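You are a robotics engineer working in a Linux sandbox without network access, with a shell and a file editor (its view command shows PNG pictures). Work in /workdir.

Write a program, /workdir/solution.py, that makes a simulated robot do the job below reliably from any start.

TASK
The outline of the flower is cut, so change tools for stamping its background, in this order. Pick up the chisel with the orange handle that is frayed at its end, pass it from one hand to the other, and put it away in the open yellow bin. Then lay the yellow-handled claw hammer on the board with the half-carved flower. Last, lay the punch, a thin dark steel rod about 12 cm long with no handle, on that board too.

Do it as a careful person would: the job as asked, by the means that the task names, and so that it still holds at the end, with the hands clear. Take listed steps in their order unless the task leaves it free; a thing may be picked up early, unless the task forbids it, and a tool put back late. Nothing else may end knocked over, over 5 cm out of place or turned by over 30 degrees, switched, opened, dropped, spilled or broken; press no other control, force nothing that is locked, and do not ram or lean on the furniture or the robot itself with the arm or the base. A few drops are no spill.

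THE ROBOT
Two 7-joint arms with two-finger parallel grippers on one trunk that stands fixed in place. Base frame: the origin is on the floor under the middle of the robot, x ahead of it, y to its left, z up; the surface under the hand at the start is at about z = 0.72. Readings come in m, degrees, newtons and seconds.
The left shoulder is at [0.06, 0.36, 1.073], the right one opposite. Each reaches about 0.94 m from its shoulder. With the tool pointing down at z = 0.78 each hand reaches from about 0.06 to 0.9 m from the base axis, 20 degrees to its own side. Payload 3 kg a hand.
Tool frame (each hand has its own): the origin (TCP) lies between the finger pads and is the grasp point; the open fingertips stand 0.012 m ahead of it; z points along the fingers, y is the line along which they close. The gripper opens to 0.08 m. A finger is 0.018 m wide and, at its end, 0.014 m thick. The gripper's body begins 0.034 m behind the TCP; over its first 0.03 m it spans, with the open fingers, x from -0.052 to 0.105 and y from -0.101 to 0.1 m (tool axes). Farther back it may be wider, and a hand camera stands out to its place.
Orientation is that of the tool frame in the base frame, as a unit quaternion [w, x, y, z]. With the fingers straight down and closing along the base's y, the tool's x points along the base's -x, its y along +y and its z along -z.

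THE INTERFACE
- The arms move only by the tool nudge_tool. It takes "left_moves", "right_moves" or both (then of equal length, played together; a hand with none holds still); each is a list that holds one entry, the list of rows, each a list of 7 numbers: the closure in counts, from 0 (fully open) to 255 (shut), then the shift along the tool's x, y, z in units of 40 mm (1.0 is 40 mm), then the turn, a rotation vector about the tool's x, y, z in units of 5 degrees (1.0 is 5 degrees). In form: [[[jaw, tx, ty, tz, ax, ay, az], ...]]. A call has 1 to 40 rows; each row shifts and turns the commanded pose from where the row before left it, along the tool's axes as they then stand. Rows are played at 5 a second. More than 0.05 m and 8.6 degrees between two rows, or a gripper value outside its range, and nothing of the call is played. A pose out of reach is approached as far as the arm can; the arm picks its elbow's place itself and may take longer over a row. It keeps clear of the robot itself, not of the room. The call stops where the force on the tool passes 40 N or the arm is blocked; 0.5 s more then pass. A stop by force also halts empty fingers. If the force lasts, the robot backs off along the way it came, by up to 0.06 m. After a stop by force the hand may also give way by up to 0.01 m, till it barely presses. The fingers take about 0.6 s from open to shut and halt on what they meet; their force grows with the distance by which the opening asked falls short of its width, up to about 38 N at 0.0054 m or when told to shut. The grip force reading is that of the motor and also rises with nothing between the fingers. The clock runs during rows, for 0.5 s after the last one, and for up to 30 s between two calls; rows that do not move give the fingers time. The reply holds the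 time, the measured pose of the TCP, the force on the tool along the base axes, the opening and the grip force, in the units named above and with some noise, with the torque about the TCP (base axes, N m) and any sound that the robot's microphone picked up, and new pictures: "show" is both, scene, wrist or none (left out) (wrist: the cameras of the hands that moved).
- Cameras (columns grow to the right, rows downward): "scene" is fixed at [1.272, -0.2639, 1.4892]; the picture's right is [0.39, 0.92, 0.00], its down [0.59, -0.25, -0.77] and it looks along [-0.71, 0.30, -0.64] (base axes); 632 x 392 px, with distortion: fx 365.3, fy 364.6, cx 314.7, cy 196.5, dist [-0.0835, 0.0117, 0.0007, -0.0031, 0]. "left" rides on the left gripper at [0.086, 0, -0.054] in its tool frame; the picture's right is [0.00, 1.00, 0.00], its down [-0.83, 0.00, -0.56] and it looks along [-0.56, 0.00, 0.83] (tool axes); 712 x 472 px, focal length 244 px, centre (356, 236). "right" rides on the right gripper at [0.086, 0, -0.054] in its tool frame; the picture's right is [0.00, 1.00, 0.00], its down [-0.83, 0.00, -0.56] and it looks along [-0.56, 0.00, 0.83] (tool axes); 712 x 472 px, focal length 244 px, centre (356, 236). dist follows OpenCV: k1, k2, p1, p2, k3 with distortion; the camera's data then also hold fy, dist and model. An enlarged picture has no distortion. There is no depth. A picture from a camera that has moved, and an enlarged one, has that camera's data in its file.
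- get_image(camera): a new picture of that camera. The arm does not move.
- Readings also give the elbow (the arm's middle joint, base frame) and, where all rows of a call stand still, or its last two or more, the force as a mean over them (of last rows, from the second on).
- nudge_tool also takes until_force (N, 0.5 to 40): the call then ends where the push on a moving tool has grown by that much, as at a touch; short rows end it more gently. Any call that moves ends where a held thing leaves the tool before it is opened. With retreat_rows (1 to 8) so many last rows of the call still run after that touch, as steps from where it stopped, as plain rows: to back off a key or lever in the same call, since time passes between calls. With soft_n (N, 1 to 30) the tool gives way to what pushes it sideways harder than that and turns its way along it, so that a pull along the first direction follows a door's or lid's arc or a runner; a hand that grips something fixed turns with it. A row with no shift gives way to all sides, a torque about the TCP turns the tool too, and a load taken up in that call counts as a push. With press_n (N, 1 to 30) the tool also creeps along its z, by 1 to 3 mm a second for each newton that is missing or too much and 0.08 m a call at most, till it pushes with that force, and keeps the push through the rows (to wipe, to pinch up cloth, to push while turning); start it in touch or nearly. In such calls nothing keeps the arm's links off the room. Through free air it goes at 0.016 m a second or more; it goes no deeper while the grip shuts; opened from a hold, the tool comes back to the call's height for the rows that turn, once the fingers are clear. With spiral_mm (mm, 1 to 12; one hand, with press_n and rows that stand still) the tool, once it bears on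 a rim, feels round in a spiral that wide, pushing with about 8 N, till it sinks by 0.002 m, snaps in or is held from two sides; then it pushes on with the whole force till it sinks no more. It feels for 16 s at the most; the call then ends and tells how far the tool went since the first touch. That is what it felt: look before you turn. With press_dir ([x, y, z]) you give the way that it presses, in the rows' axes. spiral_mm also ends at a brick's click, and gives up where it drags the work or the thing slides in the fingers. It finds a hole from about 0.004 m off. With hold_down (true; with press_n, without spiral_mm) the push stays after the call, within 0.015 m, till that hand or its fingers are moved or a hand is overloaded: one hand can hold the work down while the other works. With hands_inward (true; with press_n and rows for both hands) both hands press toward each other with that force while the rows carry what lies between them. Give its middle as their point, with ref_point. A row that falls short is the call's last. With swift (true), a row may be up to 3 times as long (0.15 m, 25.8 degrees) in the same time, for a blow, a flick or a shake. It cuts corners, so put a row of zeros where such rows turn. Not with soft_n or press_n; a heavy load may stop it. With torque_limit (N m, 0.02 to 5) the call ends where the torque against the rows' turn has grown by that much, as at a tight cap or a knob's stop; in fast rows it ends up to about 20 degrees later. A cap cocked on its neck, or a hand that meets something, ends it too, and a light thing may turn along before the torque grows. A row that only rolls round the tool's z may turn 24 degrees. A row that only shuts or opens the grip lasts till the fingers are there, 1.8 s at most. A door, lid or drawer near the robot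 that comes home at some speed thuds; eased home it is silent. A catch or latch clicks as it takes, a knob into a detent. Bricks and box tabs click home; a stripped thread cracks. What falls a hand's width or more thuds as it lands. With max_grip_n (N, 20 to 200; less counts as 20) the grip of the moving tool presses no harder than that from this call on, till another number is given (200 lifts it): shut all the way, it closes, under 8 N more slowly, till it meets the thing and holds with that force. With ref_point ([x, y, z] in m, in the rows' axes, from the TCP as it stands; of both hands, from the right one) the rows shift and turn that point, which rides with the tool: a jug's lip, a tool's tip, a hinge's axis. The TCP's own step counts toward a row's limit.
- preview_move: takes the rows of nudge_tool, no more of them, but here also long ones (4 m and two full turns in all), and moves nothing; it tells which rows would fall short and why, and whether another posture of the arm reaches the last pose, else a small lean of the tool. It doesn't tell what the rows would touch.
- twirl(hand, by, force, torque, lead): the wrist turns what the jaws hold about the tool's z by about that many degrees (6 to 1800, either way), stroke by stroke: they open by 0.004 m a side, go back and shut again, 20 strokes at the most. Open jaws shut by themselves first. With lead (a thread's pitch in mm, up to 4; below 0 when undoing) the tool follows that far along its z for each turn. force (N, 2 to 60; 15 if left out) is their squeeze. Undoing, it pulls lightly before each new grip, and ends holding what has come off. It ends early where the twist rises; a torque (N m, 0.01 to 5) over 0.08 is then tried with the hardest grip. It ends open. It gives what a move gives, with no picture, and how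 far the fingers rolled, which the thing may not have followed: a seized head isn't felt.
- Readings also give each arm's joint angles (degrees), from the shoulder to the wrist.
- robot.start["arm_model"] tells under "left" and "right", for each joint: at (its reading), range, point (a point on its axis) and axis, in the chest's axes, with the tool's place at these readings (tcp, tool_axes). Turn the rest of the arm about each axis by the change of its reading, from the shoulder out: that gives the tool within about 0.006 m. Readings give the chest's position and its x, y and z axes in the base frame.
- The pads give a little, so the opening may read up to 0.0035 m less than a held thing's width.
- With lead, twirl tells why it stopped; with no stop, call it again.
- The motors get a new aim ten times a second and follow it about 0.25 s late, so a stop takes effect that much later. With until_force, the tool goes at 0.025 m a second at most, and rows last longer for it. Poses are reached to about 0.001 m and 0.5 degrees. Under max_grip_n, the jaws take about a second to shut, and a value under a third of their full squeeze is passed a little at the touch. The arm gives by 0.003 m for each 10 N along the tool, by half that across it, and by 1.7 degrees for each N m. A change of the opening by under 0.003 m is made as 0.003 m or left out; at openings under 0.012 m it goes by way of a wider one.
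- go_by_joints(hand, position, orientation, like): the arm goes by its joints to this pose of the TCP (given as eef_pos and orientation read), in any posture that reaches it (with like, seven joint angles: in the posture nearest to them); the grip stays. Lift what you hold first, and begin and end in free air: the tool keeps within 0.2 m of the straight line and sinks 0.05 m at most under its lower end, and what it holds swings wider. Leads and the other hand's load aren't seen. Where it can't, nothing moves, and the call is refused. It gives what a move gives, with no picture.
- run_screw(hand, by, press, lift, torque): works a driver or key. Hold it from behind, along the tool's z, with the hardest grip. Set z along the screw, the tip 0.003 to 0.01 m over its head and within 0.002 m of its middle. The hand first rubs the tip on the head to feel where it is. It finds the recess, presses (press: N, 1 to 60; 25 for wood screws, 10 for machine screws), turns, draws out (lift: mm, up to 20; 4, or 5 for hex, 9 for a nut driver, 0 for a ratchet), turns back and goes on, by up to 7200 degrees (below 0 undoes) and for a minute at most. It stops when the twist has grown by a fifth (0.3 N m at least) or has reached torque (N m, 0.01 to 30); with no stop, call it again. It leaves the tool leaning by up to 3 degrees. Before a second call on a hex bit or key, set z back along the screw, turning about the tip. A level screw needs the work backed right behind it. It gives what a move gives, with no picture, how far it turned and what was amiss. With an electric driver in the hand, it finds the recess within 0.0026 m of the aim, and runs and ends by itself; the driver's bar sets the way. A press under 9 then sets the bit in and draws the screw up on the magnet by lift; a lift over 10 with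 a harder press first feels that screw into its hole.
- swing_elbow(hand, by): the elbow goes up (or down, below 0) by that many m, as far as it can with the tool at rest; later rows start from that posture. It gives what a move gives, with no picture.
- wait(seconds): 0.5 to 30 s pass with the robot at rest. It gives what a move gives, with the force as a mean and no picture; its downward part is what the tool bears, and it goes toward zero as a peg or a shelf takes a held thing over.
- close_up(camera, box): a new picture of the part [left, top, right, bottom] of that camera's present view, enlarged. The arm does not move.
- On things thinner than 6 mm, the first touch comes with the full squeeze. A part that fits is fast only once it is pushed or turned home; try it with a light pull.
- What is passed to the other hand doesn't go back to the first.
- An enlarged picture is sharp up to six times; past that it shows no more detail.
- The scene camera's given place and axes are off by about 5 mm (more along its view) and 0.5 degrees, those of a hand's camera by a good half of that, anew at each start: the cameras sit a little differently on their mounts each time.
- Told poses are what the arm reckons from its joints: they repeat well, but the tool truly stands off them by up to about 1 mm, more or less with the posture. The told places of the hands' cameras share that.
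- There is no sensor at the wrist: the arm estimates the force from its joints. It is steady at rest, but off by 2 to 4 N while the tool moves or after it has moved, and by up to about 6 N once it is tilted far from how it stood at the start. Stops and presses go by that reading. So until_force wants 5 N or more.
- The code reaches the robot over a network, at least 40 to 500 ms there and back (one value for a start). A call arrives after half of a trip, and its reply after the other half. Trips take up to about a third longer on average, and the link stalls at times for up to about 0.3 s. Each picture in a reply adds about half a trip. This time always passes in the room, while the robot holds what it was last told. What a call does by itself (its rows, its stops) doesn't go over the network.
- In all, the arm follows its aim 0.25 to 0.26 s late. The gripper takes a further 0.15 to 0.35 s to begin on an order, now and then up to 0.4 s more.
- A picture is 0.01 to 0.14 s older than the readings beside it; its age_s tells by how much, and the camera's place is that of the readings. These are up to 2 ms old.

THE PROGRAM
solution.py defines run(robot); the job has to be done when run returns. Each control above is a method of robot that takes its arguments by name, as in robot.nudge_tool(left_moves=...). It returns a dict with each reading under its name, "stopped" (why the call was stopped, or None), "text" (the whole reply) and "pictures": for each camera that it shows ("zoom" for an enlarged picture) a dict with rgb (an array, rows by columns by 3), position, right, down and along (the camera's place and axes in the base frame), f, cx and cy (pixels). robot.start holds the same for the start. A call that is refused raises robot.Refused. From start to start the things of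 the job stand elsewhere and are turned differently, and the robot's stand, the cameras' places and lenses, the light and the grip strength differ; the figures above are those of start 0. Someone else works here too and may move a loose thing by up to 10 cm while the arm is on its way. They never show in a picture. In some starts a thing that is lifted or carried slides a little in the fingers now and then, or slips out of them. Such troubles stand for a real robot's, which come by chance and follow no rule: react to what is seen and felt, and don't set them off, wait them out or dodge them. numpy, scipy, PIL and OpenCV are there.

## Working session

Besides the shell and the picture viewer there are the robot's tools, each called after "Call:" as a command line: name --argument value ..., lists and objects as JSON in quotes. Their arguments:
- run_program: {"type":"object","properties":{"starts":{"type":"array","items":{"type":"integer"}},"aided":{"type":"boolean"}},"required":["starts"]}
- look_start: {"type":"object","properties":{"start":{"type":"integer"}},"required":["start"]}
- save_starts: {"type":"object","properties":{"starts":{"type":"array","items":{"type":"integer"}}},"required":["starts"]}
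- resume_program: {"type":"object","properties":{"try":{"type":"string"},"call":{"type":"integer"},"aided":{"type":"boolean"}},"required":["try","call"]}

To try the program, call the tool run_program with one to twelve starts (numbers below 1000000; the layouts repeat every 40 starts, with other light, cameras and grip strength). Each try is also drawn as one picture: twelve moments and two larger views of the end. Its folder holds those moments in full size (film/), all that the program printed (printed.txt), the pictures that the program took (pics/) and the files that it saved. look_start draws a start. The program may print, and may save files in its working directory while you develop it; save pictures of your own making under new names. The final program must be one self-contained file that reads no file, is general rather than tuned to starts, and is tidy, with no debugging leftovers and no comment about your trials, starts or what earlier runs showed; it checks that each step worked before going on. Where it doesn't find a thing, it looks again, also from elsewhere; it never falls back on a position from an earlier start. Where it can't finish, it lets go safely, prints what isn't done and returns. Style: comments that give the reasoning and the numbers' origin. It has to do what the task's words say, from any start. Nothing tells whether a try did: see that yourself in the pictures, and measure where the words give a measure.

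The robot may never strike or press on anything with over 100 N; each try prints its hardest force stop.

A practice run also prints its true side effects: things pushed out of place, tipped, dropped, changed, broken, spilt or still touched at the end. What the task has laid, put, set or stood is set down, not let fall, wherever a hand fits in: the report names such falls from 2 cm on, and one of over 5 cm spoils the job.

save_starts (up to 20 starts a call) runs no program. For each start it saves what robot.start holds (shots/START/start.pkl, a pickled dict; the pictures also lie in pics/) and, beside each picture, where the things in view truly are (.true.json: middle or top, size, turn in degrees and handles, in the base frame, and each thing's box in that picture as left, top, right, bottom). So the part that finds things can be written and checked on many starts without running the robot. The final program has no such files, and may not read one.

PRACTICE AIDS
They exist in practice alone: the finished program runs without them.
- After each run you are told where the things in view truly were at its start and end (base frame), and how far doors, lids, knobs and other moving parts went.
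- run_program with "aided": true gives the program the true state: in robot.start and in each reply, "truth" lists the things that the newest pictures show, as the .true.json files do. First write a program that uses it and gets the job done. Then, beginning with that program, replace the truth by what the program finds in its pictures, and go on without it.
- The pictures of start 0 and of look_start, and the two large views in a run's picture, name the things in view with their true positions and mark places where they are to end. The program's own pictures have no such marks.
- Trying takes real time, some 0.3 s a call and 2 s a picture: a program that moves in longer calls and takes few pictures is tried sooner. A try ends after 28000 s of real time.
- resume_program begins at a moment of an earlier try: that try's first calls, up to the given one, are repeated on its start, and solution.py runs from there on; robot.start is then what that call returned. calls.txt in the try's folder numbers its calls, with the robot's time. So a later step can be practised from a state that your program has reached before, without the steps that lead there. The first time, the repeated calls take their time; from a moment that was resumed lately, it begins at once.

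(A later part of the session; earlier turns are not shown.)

View /workdir/tmp/m.png

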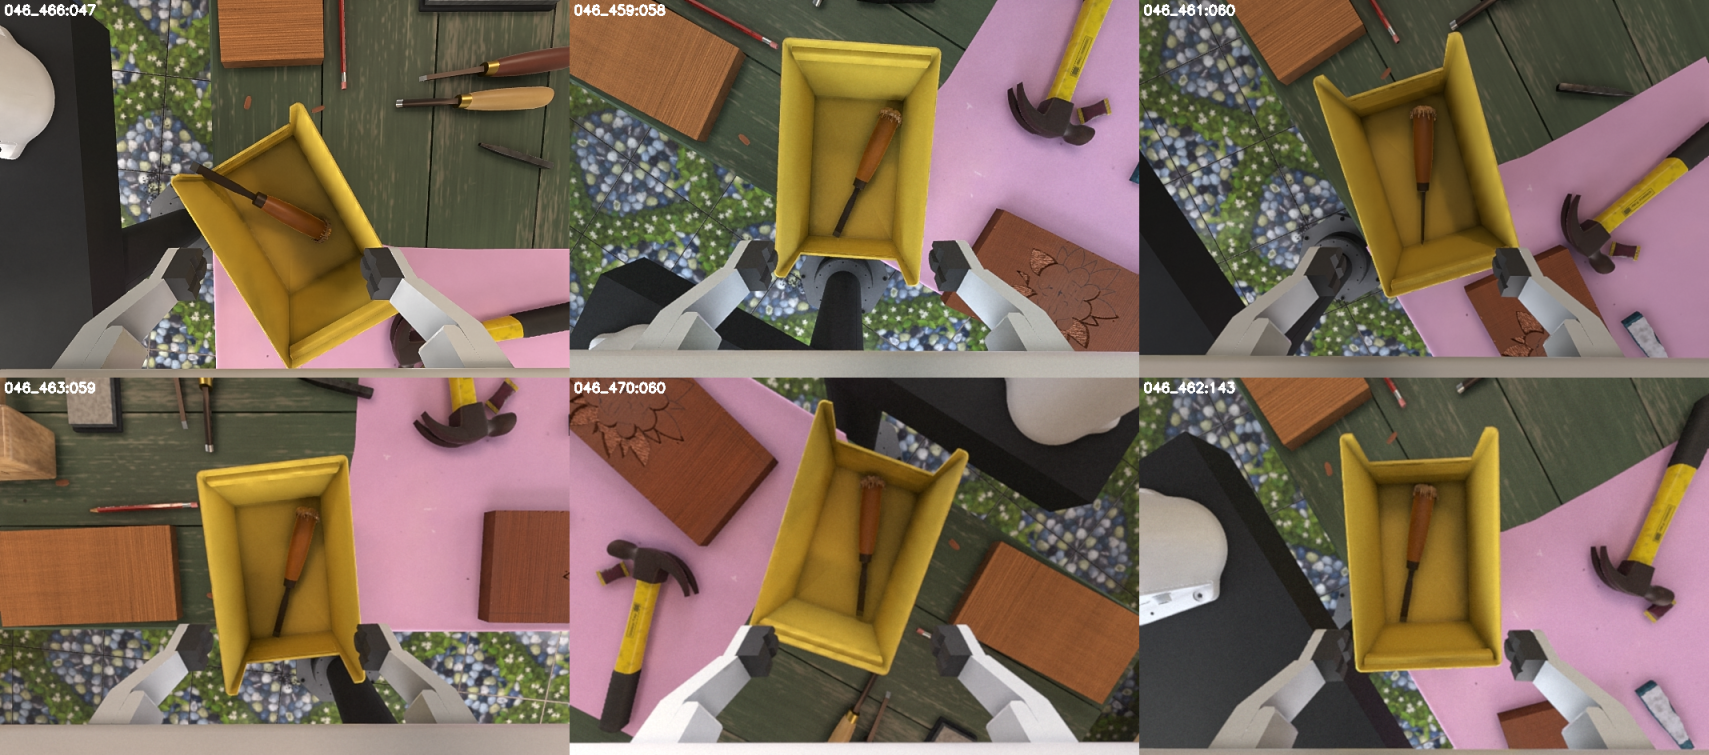

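View /workdir/runs/046_start462/film.png

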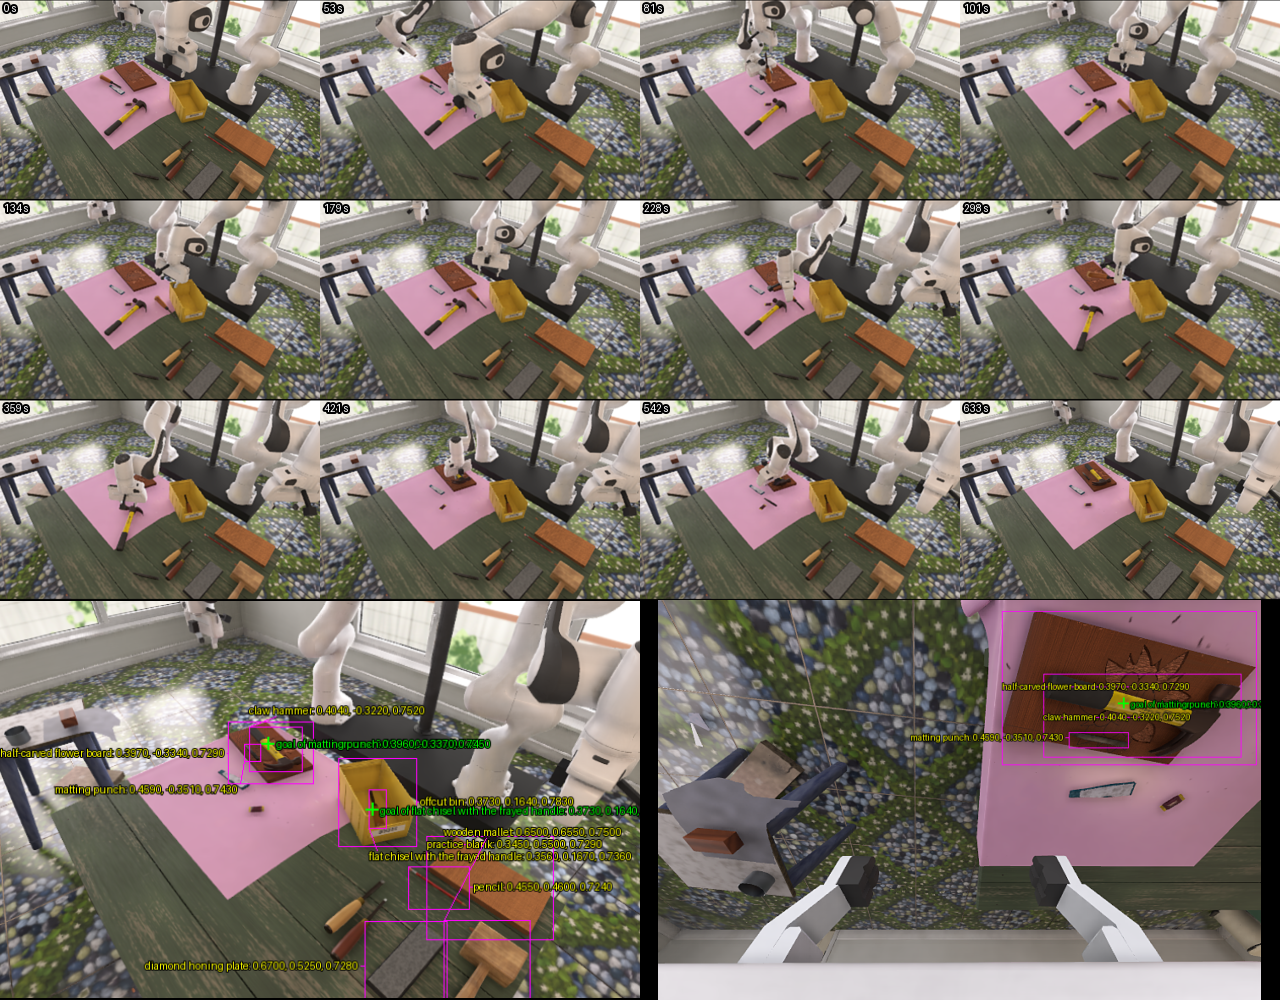

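```bash
cd /workdir && ls && wc -l src/*.py solution.py && ls runs | tail -5 && cat runs/046_start462/printed.txt | tail -40
```

```text
__pycache__
dev
pics
runs
shots
solution.py
src
start0
tmp
    58 src/00_head.py
   185 src/10_geometry.py
   156 src/20_tools.py
   470 src/30_eyes.py
   137 src/40_hand.py
   433 src/50_plan.py
   534 src/60_job.py
  1973 solution.py
  3946 total
046_start466
046_start467
046_start468
046_start469
046_start470
Once more: the chisel slipped out of the fingers.
Once more: the chisel lay where no hand could take it.
Once more: the chisel lay where no hand could take it.
Once more: the chisel lay where no hand could take it.
Once more: the chisel lay where no hand could take it.
Once more: the hammer slipped out of the fingers.
Once more: the punch is no longer where it was.
Once more: the punch lay where no hand could take it.
Once more: the punch slipped out of the fingers.
The job is done.
```

```bash
cd /workdir && cat runs/046_start462/calls.txt | cut -c1-150 | awk 'NR%1==0' | head -330 | tail -250 | cut -c1-90 | grep -v get_image | head -150; ls runs/046_start462
```

```text
1 1.8 s nudge_tool
3 4.0 s nudge_tool
5 6.4 s nudge_tool
7 8.6 s nudge_tool
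9 40.7 s nudge_tool
11 42.5 s nudge_tool
13 52.9 s nudge_tool
14 56.3 s nudge_tool
16 57.8 s nudge_tool
18 60.3 s nudge_tool
19 61.9 s nudge_tool
20 63.5 s nudge_tool
21 64.9 s nudge_tool
23 69.3 s nudge_tool
24 74.1 s nudge_tool
25 75.8 s nudge_tool
26 81.4 s nudge_tool
27 82.4 s nudge_tool
29 85.8 s nudge_tool
30 87.6 s nudge_tool
31 89.0 s nudge_tool
32 90.4 s nudge_tool
33 94.3 s nudge_tool
34 95.9 s wait
35 99.0 s nudge_tool
36 100.8 s nudge_tool
37 102.4 s nudge_tool
39 103.9 s nudge_tool
41 118.8 s nudge_tool
42 122.0 s nudge_tool
43 123.7 s nudge_tool
44 125.7 s nudge_tool
45 126.9 s nudge_tool
46 127.9 s nudge_tool
47 129.9 s nudge_tool
48 131.2 s nudge_tool
49 133.6 s nudge_tool
51 135.3 s nudge_tool
53 151.0 s nudge_tool
54 152.5 s nudge_tool
55 157.5 s nudge_tool
56 159.3 s nudge_tool
57 160.9 s nudge_tool
58 161.9 s nudge_tool
59 162.9 s nudge_tool
60 167.8 s nudge_tool
61 169.0 s nudge_tool
62 170.0 s nudge_tool
63 174.7 s nudge_tool
64 178.7 s nudge_tool
66 180.4 s nudge_tool
68 193.9 s nudge_tool
69 198.3 s nudge_tool
71 200.1 s nudge_tool
73 215.7 s nudge_tool
74 218.0 s nudge_tool
75 219.7 s nudge_tool
76 221.6 s nudge_tool
77 222.6 s nudge_tool
78 223.6 s nudge_tool
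79 226.8 s nudge_tool
80 228.1 s nudge_tool
81 230.4 s nudge_tool
83 232.2 s nudge_tool
85 244.4 s nudge_tool
86 250.3 s nudge_tool
87 254.5 s nudge_tool
88 256.2 s nudge_tool
89 258.3 s nudge_tool
90 259.3 s nudge_tool
91 260.3 s nudge_tool
92 263.6 s nudge_tool
93 264.8 s nudge_tool
94 267.2 s nudge_tool
96 268.7 s nudge_tool
98 282.5 s nudge_tool
99 284.0 s nudge_tool
100 288.4 s nudge_tool
102 289.9 s nudge_tool
104 292.4 s nudge_tool
105 294.1 s nudge_tool
106 296.1 s nudge_tool
107 298.5 s nudge_tool
109 305.0 s nudge_tool
111 306.7 s nudge_tool
112 316.6 s nudge_tool
113 318.4 s nudge_tool
114 319.8 s nudge_tool
115 321.2 s nudge_tool
116 323.8 s nudge_tool
117 325.4 s nudge_tool
119 327.1 s nudge_tool
121 340.4 s nudge_tool
122 345.8 s nudge_tool
124 347.5 s nudge_tool
126 356.4 s nudge_tool
127 359.2 s nudge_tool
129 360.7 s nudge_tool
131 363.1 s nudge_tool
132 364.8 s nudge_tool
133 366.4 s nudge_tool
134 367.9 s nudge_tool
135 369.5 s wait
136 374.0 s nudge_tool
137 378.4 s nudge_tool
139 380.1 s nudge_tool
141 393.0 s nudge_tool
142 394.8 s nudge_tool
143 399.5 s nudge_tool
145 400.9 s nudge_tool
147 403.4 s nudge_tool
148 405.1 s nudge_tool
149 406.7 s nudge_tool
150 408.5 s nudge_tool
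151 415.0 s nudge_tool
153 420.6 s nudge_tool
154 423.7 s nudge_tool
155 425.1 s nudge_tool
156 426.7 s nudge_tool
157 428.7 s nudge_tool
158 430.3 s nudge_tool
160 434.6 s nudge_tool
162 436.4 s nudge_tool
164 444.6 s nudge_tool
165 448.0 s nudge_tool
167 449.5 s nudge_tool
169 451.9 s nudge_tool
170 453.5 s nudge_tool
172 455.4 s nudge_tool
174 461.3 s nudge_tool
176 463.0 s nudge_tool
178 485.3 s nudge_tool
179 487.1 s nudge_tool
180 488.8 s nudge_tool
181 491.1 s nudge_tool
182 492.2 s nudge_tool
183 493.2 s nudge_tool
184 496.4 s nudge_tool
185 497.6 s nudge_tool
186 499.8 s nudge_tool
188 501.6 s nudge_tool
190 509.9 s nudge_tool
191 513.5 s nudge_tool
193 515.0 s nudge_tool
195 517.4 s nudge_tool
196 519.0 s nudge_tool
197 520.6 s nudge_tool
198 522.4 s nudge_tool
199 525.1 s nudge_tool
200 530.8 s nudge_tool
calls.txt
film
film.png
pics
printed.txt
solution.py
```

```bash
cd /workdir && cat src/00_head.py src/60_job.py
```

```text
"""Change tools for stamping the flower's background.

1. One hand lifts the frayed chisel by its handle, the other takes it by the
   blade and sets it into the yellow bin.
2. The claw hammer is laid on the flower board.
3. The punch is laid beside it.

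A wrapped sweet lies close to the tools' way; if it gets knocked, it is put back.

Everything is found with the hand cameras by fitting the things' shapes to the
pictures. Grips and routes are chosen with a model of the arms, so that they
are in reach and clear of the bin. Each step ends with a look at its result,
and is repeated from a new look if a thing was moved or has slipped.
Lengths are in m and angles in radians.
"""
from collections import defaultdict, namedtuple

import cv2
import numpy as np
from scipy.spatial.transform import Rotation

DEG = np.pi / 180

TABLE = 0.72            # height of the bench top, as the task gives it
REACH = 0.94            # from a shoulder, likewise
JOINT_MARGIN = 4 * DEG  # kept from the ends of the joints' ranges

# The gripper, from the robot's description.
FULL_OPENING = 0.08
TIP = 0.012             # the fingertips stand this far ahead of the TCP
PAD = 0.003             # the middle of the 0.018 m pads, ahead of the TCP
PALM = 0.034            # the body begins this far behind the TCP
CAMERA = (0.086, 0, -0.054)

# The bin and the board, as measured on them.
BIN_LENGTH, BIN_WIDTH = 0.235, 0.15
BIN_FLOOR, BIN_FRONT, BIN_RIM = TABLE + 0.004, TABLE + 0.065, TABLE + 0.125
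BOARD_LENGTH, BOARD_WIDTH = 0.366, 0.176
BOARD_TOP = TABLE + 0.018

# The tallest loose thing that is passed over is the hammer on the board
# (0.047 m); at this height a carried tool clears it by 0.02 m.
CARRY = TABLE + 0.085
HOVER = 0.09            # the last look is taken this far above a grip or a place


class Setback(Exception):
    """A step did not work out; it is begun again from a new look."""


class Slip(Setback):
    """A tool has left the fingers, above one of these spots."""

    def __init__(self, tool, spots):
        super().__init__(f"the {tool.name} slipped out of the fingers")
        self.tool, self.spots = tool, spots


# ---------------------------------------------------------------------------
# The job
# ---------------------------------------------------------------------------

# A camera sees 0.2 m round a spot well enough, so these spots cover the bench.
SCAN = list(grid([0.45, 0.65, 0.85], np.linspace(-0.42, 0.54, 6)))

# For one step. Every slip or drag uses up a try, and several may come in a row.
TRIES = 16


def count_near(spots, point, within):
    return sum(np.linalg.norm(np.subtract(spot[:2], point[:2])) < within for spot in spots)


class Job:
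    """The steps, and what has been learnt about the bench on the way."""

    def __init__(self, robot):
        readings = dict(robot.start)
        self.hands = [Hand(robot, readings, name) for name in ("left", "right")]
        self.plan = Planner(self.hands)
        self.leads = {}                  # for each tool, the spots at which to look first
        self.doubts = defaultdict(list)  # and those at which it only seemed to lie
        self.vetoes = defaultdict(list)  # those at which a close look did not bear it out
        self.lost = defaultdict(int)     # how often a whole search has not turned it up
        self.laid = {}                   # poses of the tools that were seen on the board
        self.taker = None                # the hand that the chisel was passed to
        self.sweet = None                # the sweet's pose before anything was touched

    # -- getting about --

    def holder(self, tool):
        return next((hand for hand in self.hands if hand.load is tool), None)

    def travel(self, hand, goals, costs, ends=None, alone=False):
        """Go to the best of the goals that there is a clear way to; returns its index."""
        index, way = self.plan.route(hand, goals, costs, ends, alone)
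        hand.go(*way)
        return index

    def park(self, hand):
        """Up and out to the hand's own side, where it is in nobody's way."""
        side = hand.arm.side
        if side * hand.pose[1] < 0.55 or hand.pose[2] < 1.0:
            poses = grid([0.42], [0.62 * side], [1.08], -side * np.arange(4) * 45 * DEG, [0])
            costs = self.plan.rate(hand, poses) + np.abs(poses[:, 3] - hand.pose[3])
            self.travel(hand, poses, costs, alone=True)

    def make_room(self, hand, target):
        """Park the other hand if it is within two hands' widths of where this one is to work."""
        other = self.plan.other(hand)
        if other.arm.side * (other.pose[1] - target[1]) < 0.45:
            self.park(other)

    def view(self, xy, distance):
        """A picture from over a spot, by the hand that is at work or else the nearer one."""
        hand = min(self.hands, key=lambda h: (not h.load, np.linalg.norm(h.arm.shoulder[:2] - xy)))
        self.make_room(hand, xy)
        self.travel(hand, *self.plan.viewpoints(hand, np.array([*xy, TABLE]), distance))
        if not hand.load and hand.opening < FULL_OPENING:
            hand.open(FULL_OPENING)
        return View(hand)

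    def two_views(self, xy, distance):
        """Two pictures a step apart, which together tell heights as well."""
        first = self.view(xy, distance)
        self.travel(first.hand, *self.plan.side_steps(first, xy))
        return [first, View(first.hand)]

    # -- finding things --

    def seek(self, box, views):
        """The place of the bin or the board, from these views or else from all over the bench."""
        for spot in [None, *SCAN]:
            if spot is not None:
                views = [views[-1], self.view(spot, 0.42)]
            place = find_box(box, views)
            if place is not None:
                return place
        raise Setback(f"the {box.name} is nowhere to be seen")

    def survey(self):
        """Find the bin and the board, and note where each tool seems to lie.

        Four looks take in the bench before the robot. From 0.4 m the cameras
        pass high over everything.
        """
        spots = [(0.55, 0.27), (0.85, 0.25), (0.55, -0.27), (0.85, -0.25)]
        views = [self.view(spot, 0.4) for spot in spots]
        self.plan.bin = self.seek(BIN, views)
        self.plan.board = self.seek(BOARD, views)
        for tool in (CHISEL, HAMMER, PUNCH, SWEET):
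            # A fit that looks right gains 1, and so comes before all that do not.
            fits = best_first(fit._replace(score=fit.score + looks_right(tool, [view], fit))
                              for view in views
                              for fit in tool_fits(tool, [view], self.plan.support)[:3])
            self.leads[tool] = [fit.where[:2] for fit in fits[:4]]
            if tool is SWEET and fits[0].score > 1:
                self.sweet = fits[0].where

    def search(self, tool):
        """A tool's pose and the views that showed it, or None if it is nowhere.

        Only a look from right above counts; anything like the tool that shows
        farther off is the next spot to look at. The thin punch needs a nearer look.
        """
        spots, looked = list(self.leads[tool]), []
        if self.lost[tool] < 2:
            spots += sorted(SCAN, key=lambda spot: np.linalg.norm(spot - self.leads[tool][0]))
        while spots:
            spot = spots.pop(0)
            if count_near(looked, spot, 0.05):
                continue
            looked.append(spot)
            try:
                views = self.two_views(spot, 0.25 if tool is PUNCH else 0.32)
            except Slip:
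                raise
            except Setback:
                continue
            # Two misses rule a spot out, unless the fit is plain and not a mere dark line.
            fits = [fit for fit in tool_fits(tool, views, self.plan.support)
                    if count_near(self.doubts[tool], fit.where, 0.02) < 2
                    or (fit.score > 0.55 and tool is not PUNCH)]
            if tool is CHISEL and fits and self.plan.in_bin(fits[0].where):
                # In the bin's shade only the handle stands out, but nothing there is like it.
                fits[0] = fits[0]._replace(score=fits[0].score + 0.15)
            right = [fit for fit in fits if looks_right(tool, views, fit, not self.lost[tool])]
            for pose, _ in right[:1]:
                if count_near(looked, pose, 0.09):
                    self.leads[tool] = [pose[:2]]
                    return pose, views
            spots[:0] = [fit.where[:2] for fit in right[:1] or fits[:2] if fit.score > 0.4]
        self.doubts[tool].clear()
        self.lost[tool] += 1
        return None

    def locate(self, tool):
        found = self.search(tool)
        if not found:
            raise Setback(f"the {tool.name} is nowhere to be seen")
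        return found

    def refit(self, box, views, old):
        """The place of the bin or the board in new views, or else from higher up."""
        place = follow_box(box, views, old)
        if place is None:
            place = follow_box(box, self.two_views(old[:2], 0.45), old)
        if place is None:
            raise Setback(f"the {box.name} cannot be made out")
        return place

    # -- picking up and setting down --

    def hover(self, choices, height):
        """Bring a hand over the best grip or drag that it can get to, and return that one."""
        for options in sorted(filter(None, choices), key=lambda options: options[0].cost):
            hand, poses = options[0].hand, np.array([option.pose for option in options])
            self.make_room(hand, poses[0])
            try:
                index, way = self.plan.route(hand, raised(poses, height),
                                             np.array([option.cost for option in options]), poses)
            except Setback:
                continue
            hand.open(getattr(options[index], "opening", FULL_OPENING))
            hand.go(*way)
            return options[index]
        return None

    def choices(self, hands, tool, found, style, onward):
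        """For each hand its grips; onward(grip) is the cost of going on from one."""
        pose, views = found
        clutter, choices = clutter_around(views[0], tool, pose), []
        for hand in hands:
            later, grips = {}, []
            for grip in self.plan.grips(hand, tool, pose, style, clutter):
                if grip.hold not in later and len(later) < 8:
                    later[grip.hold] = onward(grip)
                if np.isfinite(later.get(grip.hold, np.inf)):
                    grips.append(grip._replace(cost=grip.cost + later[grip.hold]))
            choices.append(sorted(grips, key=lambda grip: grip.cost))
        return choices

    def draw_out(self, hands, tool, found, style):
        """Draw a tool that none of hands can take to a better place.

        0.003 m below the touch, the fingertip presses with 4 to 9 N.
        """
        pose, views = found
        clutter = clutter_around(views[0], tool, pose)
        shifts, costs = self.plan.shifts(hands, tool, pose, style, clutter)
        drag = self.hover([self.plan.drags(hand, tool, pose, shifts, costs, clutter)
                           for hand in self.hands], 0.03)
        if drag is None:
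            raise Setback(f"no hand can get at the {tool.name}")
        hand = drag.hand
        touched = hand.feel(raised(drag.pose, -0.007), creep=0.014)
        if touched and hand.pose[2] < drag.pose[2] + 0.007:
            pressed = raised(hand.pose, -0.003)
            hand.feel(pressed, force=20)
            hand.open(FULL_OPENING - 2 * drag.closing)
            if drag.shift.any():
                hand.feel(shifted(hand.pose, drag.shift), force=20)
        else:
            hand.failed.append(drag.pose)
        hand.go(raised(hand.pose, 0.04))

    def close_in(self, grip, tool, found):
        """Come down over a grip with two more looks; returns the grip's pose as they show it."""
        hand, goal, (pose, views) = grip.hand, grip.pose, found
        for height in (HOVER, 0.04):
            if height < HOVER:
                hand.go(raised(goal, height))
            view = View(hand)
            seen = confirm(tool, view, pose)
            if seen is None:
                # The hand's own shadow can hide a dark tool. If it was found at the
                # same spot once more, it has not been moved.
                if not count_near(self.vetoes[tool], found[0], 0.012):
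                    self.vetoes[tool].append(found[0])
                    raise Setback(f"the {tool.name} is no longer where it was")
            elif pose[4] != tool.dip:
                # One picture alone cannot tell how far away a leaning tool is.
                views = [*views, view]
                seen = refine(tool, views, pose, self.plan.support).where
                old, new = points_on(np.array([pose, seen]), np.array([[grip.hold.station, 0]]))
                goal, pose = goal + [*(new - old)[0], 0, 0], seen
            elif height == HOVER:
                goal, pose = moved_along(goal, place_of(pose), place_of(seen)), seen
        return goal

    def pick(self, hands, tool, found, style, onward):
        """Take up a tool that was found, and return the hand that has it."""
        grip = self.hover(self.choices(hands, tool, found, style, onward), HOVER)
        if grip is None:
            self.draw_out(hands, tool, found, style)
            raise Setback(f"the {tool.name} lay where no hand could take it")
        hand, pose, goal = grip.hand, found[0], self.close_in(grip, tool, found)
        hold, expected = grip.hold, tool.width_at(grip.hold.station)
        if hand.feel(goal, creep=0.005):
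            hold = hold._replace(depth=hold.depth + hand.pose[2] - goal[2])
            if hold.depth > deepest(expected):
                hand.failed.append(goal)
                self.doubts[tool].append(pose)
                raise Setback(f"the fingers came down on something by the {tool.name}")
            hand.go(raised(hand.pose, 0.0015))
        # The pads give by up to 0.0035 m, and a blade is 0.003 m or 0.012 m by how it lies.
        width = hand.shut(gently=tool is SWEET)
        if width < EMPTY or abs(width - expected) > 0.008:
            hand.open(grip.opening)
            hand.failed.append(goal)
            self.doubts[tool].append(pose)
            raise Setback(f"the fingers missed the {tool.name}")
        hand.take(tool, hold)
        if self.plan.in_bin(pose):
            hand.go(at_height(goal, hand.carry_height + BIN_RIM - BOARD_TOP))
        else:
            hand.taken_from = goal
            hand.go(at_height(goal, max(hand.carry_height, goal[2] + 0.03)))
        return hand

    def set_down(self, hand, goal):
        """Lower the load till it bears, let go and rise.

        A tool that has swung round in the fingers is levelled by what it comes down
        on; the hammer takes 12 N for that. If it jams on its end, the hand goes on
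        slantwise, away from that end. The aim lies deep enough to reach the bench.
        """
        if np.linalg.norm(hand.pose[:2] - goal[:2]) > 0.01 or abs(hand.pose[3] - goal[3]) > 5 * DEG:
            self.travel(hand, at_height(goal[None], hand.carry_height), np.zeros(1), goal[None])
        force = 12 if hand.load is HAMMER else 8
        away = (-np.sign(hand.load.heavy_end(hand.hold))
                * heading(place_of(held_pose(goal, hand.hold))[2]))
        for _ in range(2):
            touched = hand.feel(raised(goal, -0.035), force=force, creep=0.049)
            # It may have slid down in the fingers, but no farther than to their tips.
            high = hand.pose[2] - goal[2]
            if touched and high < TIP - PAD + hand.width / 2:
                hand.open(hand.width + 0.014)
                hand.go(raised(hand.pose, HOVER))
                return
            goal = goal + [*away * high / 2, 0, 0, 0]
        hand.failed.append(goal)
        raise Setback(f"the {hand.load.name} does not come to lie")

    def put_back(self, hand):
        self.make_room(hand, hand.taken_from)
        self.leads[hand.load] = [hand.taken_from[:2]]
        self.set_down(hand, hand.taken_from)

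    # -- the chisel --

    def hand_over(self, giver):
        """The giver holds the chisel upright and the other hand takes it from above."""
        taker = self.plan.other(giver)
        self.park(taker)
        self.travel(giver, *self.plan.meeting(giver, taker))
        goals = taking_poses(held_pose(giver.pose, giver.hold))
        above = raised(goals, 0.06)
        taker.open(FULL_OPENING)
        index = self.travel(taker, above, self.plan.rate(taker, above), goals)
        giver.check_load()
        giver.hold = station_by_butt(giver)
        goal = goals[index]
        goal[:3] = taking_poses(held_pose(giver.pose, giver.hold))[0, :3]
        if taker.feel(goal):
            # The tip has met the hand's body; it belongs 0.012 m farther out.
            taker.go(raised(taker.pose, 0.012))
        if taker.shut() < EMPTY:
            taker.open(FULL_OPENING)
            taker.go(raised(goal, 0.1))
            self.park(taker)
            self.put_back(giver)
            raise Setback("the blade was missed")
        taker.take(CHISEL, HANGING)
        self.taker = taker
        taker.taken_from = at_height(goal, self.plan.support(goal[:2]) + 0.02)
        giver.open(0.06)
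        giver.go(backed_off(giver.pose, 0.1))
        taker.check_load()

    def put_in_bin(self, hand):
        """Look at the bin from over its rim, lower the chisel till its butt bears, and let go."""
        self.make_room(hand, self.plan.bin)
        for _ in range(4):
            planned, hold = self.plan.bin, hand.hold
            ways, costs = self.plan.bin_ways(hand, hold)
            costs += 0.4 * np.abs(ways[:, 0, 3] - hand.pose[3])
            index = self.travel(hand, ways[:, 0], costs)
            view = View(hand)
            if hold.dip != HANGING.dip:
                hand.hold = dip_by_handle(hand, view)
            self.plan.bin = self.refit(BIN, [view], planned)
            if about_same(planned, self.plan.bin) and abs(hand.hold.dip - hold.dip) < 10 * DEG:
                break
        else:
            raise Setback("the bin does not stay where it was seen")
        way = moved_along(ways[index], planned, self.plan.bin)
        self.travel(hand, way[:1], np.zeros(1))
        if hold.dip == HANGING.dip:
            # The height at which the butt meets the floor tells how far the blade has slid.
            touched = hand.feel(raised(way[1], -0.025), creep=0.04)
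            slid = hand.pose[2] - way[1, 2] + 0.004
            if not touched or slid > 0.03:
                hand.go(at_height(hand.pose, way[0, 2]))
                raise Setback("the chisel did not find the bin's floor")
            hand.hold = hold._replace(station=hold.station + slid)
            way = self.plan.bin_ways(hand, hand.hold)[0][index]
            way[:, 3] = hand.pose[3]
        if len(way) > 2:
            hand.feel(*way[1:-1], force=14)
        if hand.feel(way[-1], force=12, creep=0.006) and hand.pose[2] > way[-1, 2] + 0.004:
            hand.failed.append(way[-1])
            hand.go(at_height(hand.pose, way[0, 2]))
            raise Setback("the chisel met something on its way into the bin")
        hand.open(hand.width + 0.02)
        self.leads[CHISEL] = [self.plan.bin[:2]]
        hand.go(raised(hand.pose, 0.1))

    def stray_chisel(self):
        """The chisel as found, or None if it is in the bin with no blade sticking out.

        The walls may hide it, so if it was let go over the bin and is nowhere else, it is in.
        """
        if not self.plan.in_bin(np.array([*self.leads[CHISEL][0], TABLE])):
            found = self.locate(CHISEL)
        elif found := self.search(CHISEL):
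            self.plan.bin = self.refit(BIN, found[1], self.plan.bin)
        else:
            return None
        pose, views = found
        if pose[4] < -75 * DEG:
            # That steep, it stands upright on its butt and any heading will do: so it is
            # given the one at which the fingers close along the unsure line of sight.
            x, y = pose[:2] - views[-1].origin[:2]
            pose[3:] = wrap(np.arctan2(-x, y), np.pi), -np.pi / 2
        if self.plan.in_bin(pose) and not self.plan.grips(
                self.taker, CHISEL, pose, BY_BLADE, clutter_around(views[0], CHISEL, pose)):
            return None
        return found

    def stow_chisel(self):
        """Once it has been passed, only the taking hand may pick the chisel up again."""
        def into_bin(hand):
            return self.plan.bin_ways(hand, HANGING)[1].min()

        def by_blade(grip):
            too_flat = np.inf if grip.hold.dip > 0 else 4 * shortfall(grip.hold.dip, BIN_DIP)
            return too_flat + into_bin(grip.hand)
        if not self.taker:
            if not self.holder(CHISEL):
                giver = self.pick(self.hands, CHISEL, self.locate(CHISEL), BY_HANDLE,
                                  lambda grip: into_bin(self.plan.other(grip.hand)))
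                giver.hold = station_by_butt(giver)
            self.hand_over(self.holder(CHISEL))
        for _ in range(3):
            if self.taker.load:
                self.put_in_bin(self.taker)
            found = self.stray_chisel()
            if not found:
                return
            self.pick([self.taker], CHISEL, found, BY_BLADE, by_blade)
            self.taker.hold = dip_by_handle(self.taker, View(self.taker))
        raise Setback("the chisel does not stay in the bin")

    # -- the hammer and the punch --

    def look_at_board(self):
        """See where the board is, and which of the tools laid on it lie within its edges.

        The hammer's outline has the claw on both sides, hence the 0.01 m of grace.
        """
        view = self.view(self.plan.board[:2], 0.32)
        self.plan.board = self.refit(BOARD, [view], self.plan.board)
        for tool, pose in list(self.laid.items()):
            self.leads[tool] = [self.laid.pop(tool)[:2]]
            seen = confirm(tool, view, pose)
            pose = self.locate(tool)[0] if seen is None else seen
            if board_margin(tool, pose, self.plan.board) > -0.01:
                self.laid[tool] = pose

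    def lay(self, tool):
        """Lay the hammer or the punch on the board, and see that it lies there."""
        def places(hand, hold):
            return self.plan.board_places(hand, tool, hold, self.laid.get(HAMMER))
        hand = self.holder(tool)
        if hand:
            self.look_at_board()
        else:
            self.laid.pop(tool, None)
            hand = self.pick(self.hands, tool, self.locate(tool),
                             BY_NECK if tool is HAMMER else BY_SHANK,
                             lambda grip: places(grip.hand, grip.hold)[1].min(initial=np.inf))
        self.make_room(hand, self.plan.board)
        for _ in range(3):
            planned = self.plan.board
            poses, costs = places(hand, hand.hold)
            above = at_height(poses, hand.carry_height + 0.01)
            goal = poses[self.travel(hand, above, costs, poses)]
            view = View(hand)
            # A handle that has swung up blinds the camera; then the look afterwards has to do.
            may_blind = tool is HAMMER and np.cos(hand.hold.dip) < 0
            if may_blind and follow_box(BOARD, [view], planned) is None:
                break
            self.plan.board = self.refit(BOARD, [view], planned)
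            if about_same(planned, self.plan.board):
                break
        else:
            raise Setback("the board does not stay where it was seen")
        self.set_down(hand, goal)
        self.laid[tool] = tool.lying(place_of(held_pose(hand.pose, hand.hold)), BOARD_TOP)
        self.look_at_board()
        if tool not in self.laid:
            raise Setback(f"the {tool.name} is not on the board")

    def tidy_up(self):
        """Put the sweet back if it has been knocked, and see that it lies as it did.

        0.035 m and 20 degrees leave room for the errors of two looks within the task's
        0.05 m and 30 degrees. Its ends are alike, so it is turned back the shorter way.
        """
        for _ in range(3):
            self.free_hands()
            found = self.locate(SWEET)
            *shift, turn, _ = self.sweet - found[0]
            back = np.array([*shift, wrap(turn, np.pi), 0])
            if np.linalg.norm(back[:2]) < 0.035 and abs(back[3]) < 20 * DEG:
                return
            hand = self.pick(self.hands, SWEET, found, BY_WRAPPER,
                             lambda grip: self.plan.rate(grip.hand, grip.pose[None] + back)[0])
            hand.taken_from = hand.taken_from + back
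        raise Setback("the sweet does not stay in its place")

    # -- the whole --

    def persist(self, step, *args):
        """Try a step till it works, and tell whether it did.

        A grip that has led nowhere twice is given up for another one.
        """
        stuck = 0
        for _ in range(TRIES):
            try:
                if stuck >= 2:
                    stuck = 0
                    self.free_hands()
                step(*args)
                return True
            except Slip as slip:
                print(f"Once more: {slip}.")
                self.leads[slip.tool] = slip.spots
            except (Setback, ValueError, IndexError) as setback:
                # numpy raises the last two where a picture leaves nothing to choose from.
                print(f"Once more: {setback}.")
            stuck = stuck + 1 if any(hand.load for hand in self.hands) else 0
        return False

    def work(self):
        """Do the steps in their order; returns those that are not done."""
        todo = ["putting the chisel into the bin", "laying the hammer", "laying the punch"]
        if not (self.persist(self.survey) and self.persist(self.stow_chisel)):
            return todo
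        for _ in range(3):
            if not self.persist(self.lay, HAMMER):
                return todo[1:]
            if not self.persist(self.lay, PUNCH):
                return todo[2:]
            if HAMMER in self.laid:
                return []
        return todo[1:2]

    def free_hands(self):
        """Set down whatever is held, where it was taken from."""
        for hand in self.hands:
            if hand.load:
                self.put_back(hand)
                hand.failed.append(hand.taken_from)

    def clear_hands(self):
        """Let go safely and park both hands, first the one that is nearer its own side."""
        self.free_hands()
        for hand in sorted(self.hands, key=lambda hand: -hand.arm.side * hand.pose[1]):
            self.park(hand)


def run(robot):
    job = Job(robot)
    left_over = job.work()
    if job.sweet is not None and not job.persist(job.tidy_up):
        left_over.append("putting the sweet back")
    if not job.persist(job.clear_hands):
        left_over.append("clearing the hands")
    print(f"Not done: {', '.join(left_over)}." if left_over else "The job is done.")
```

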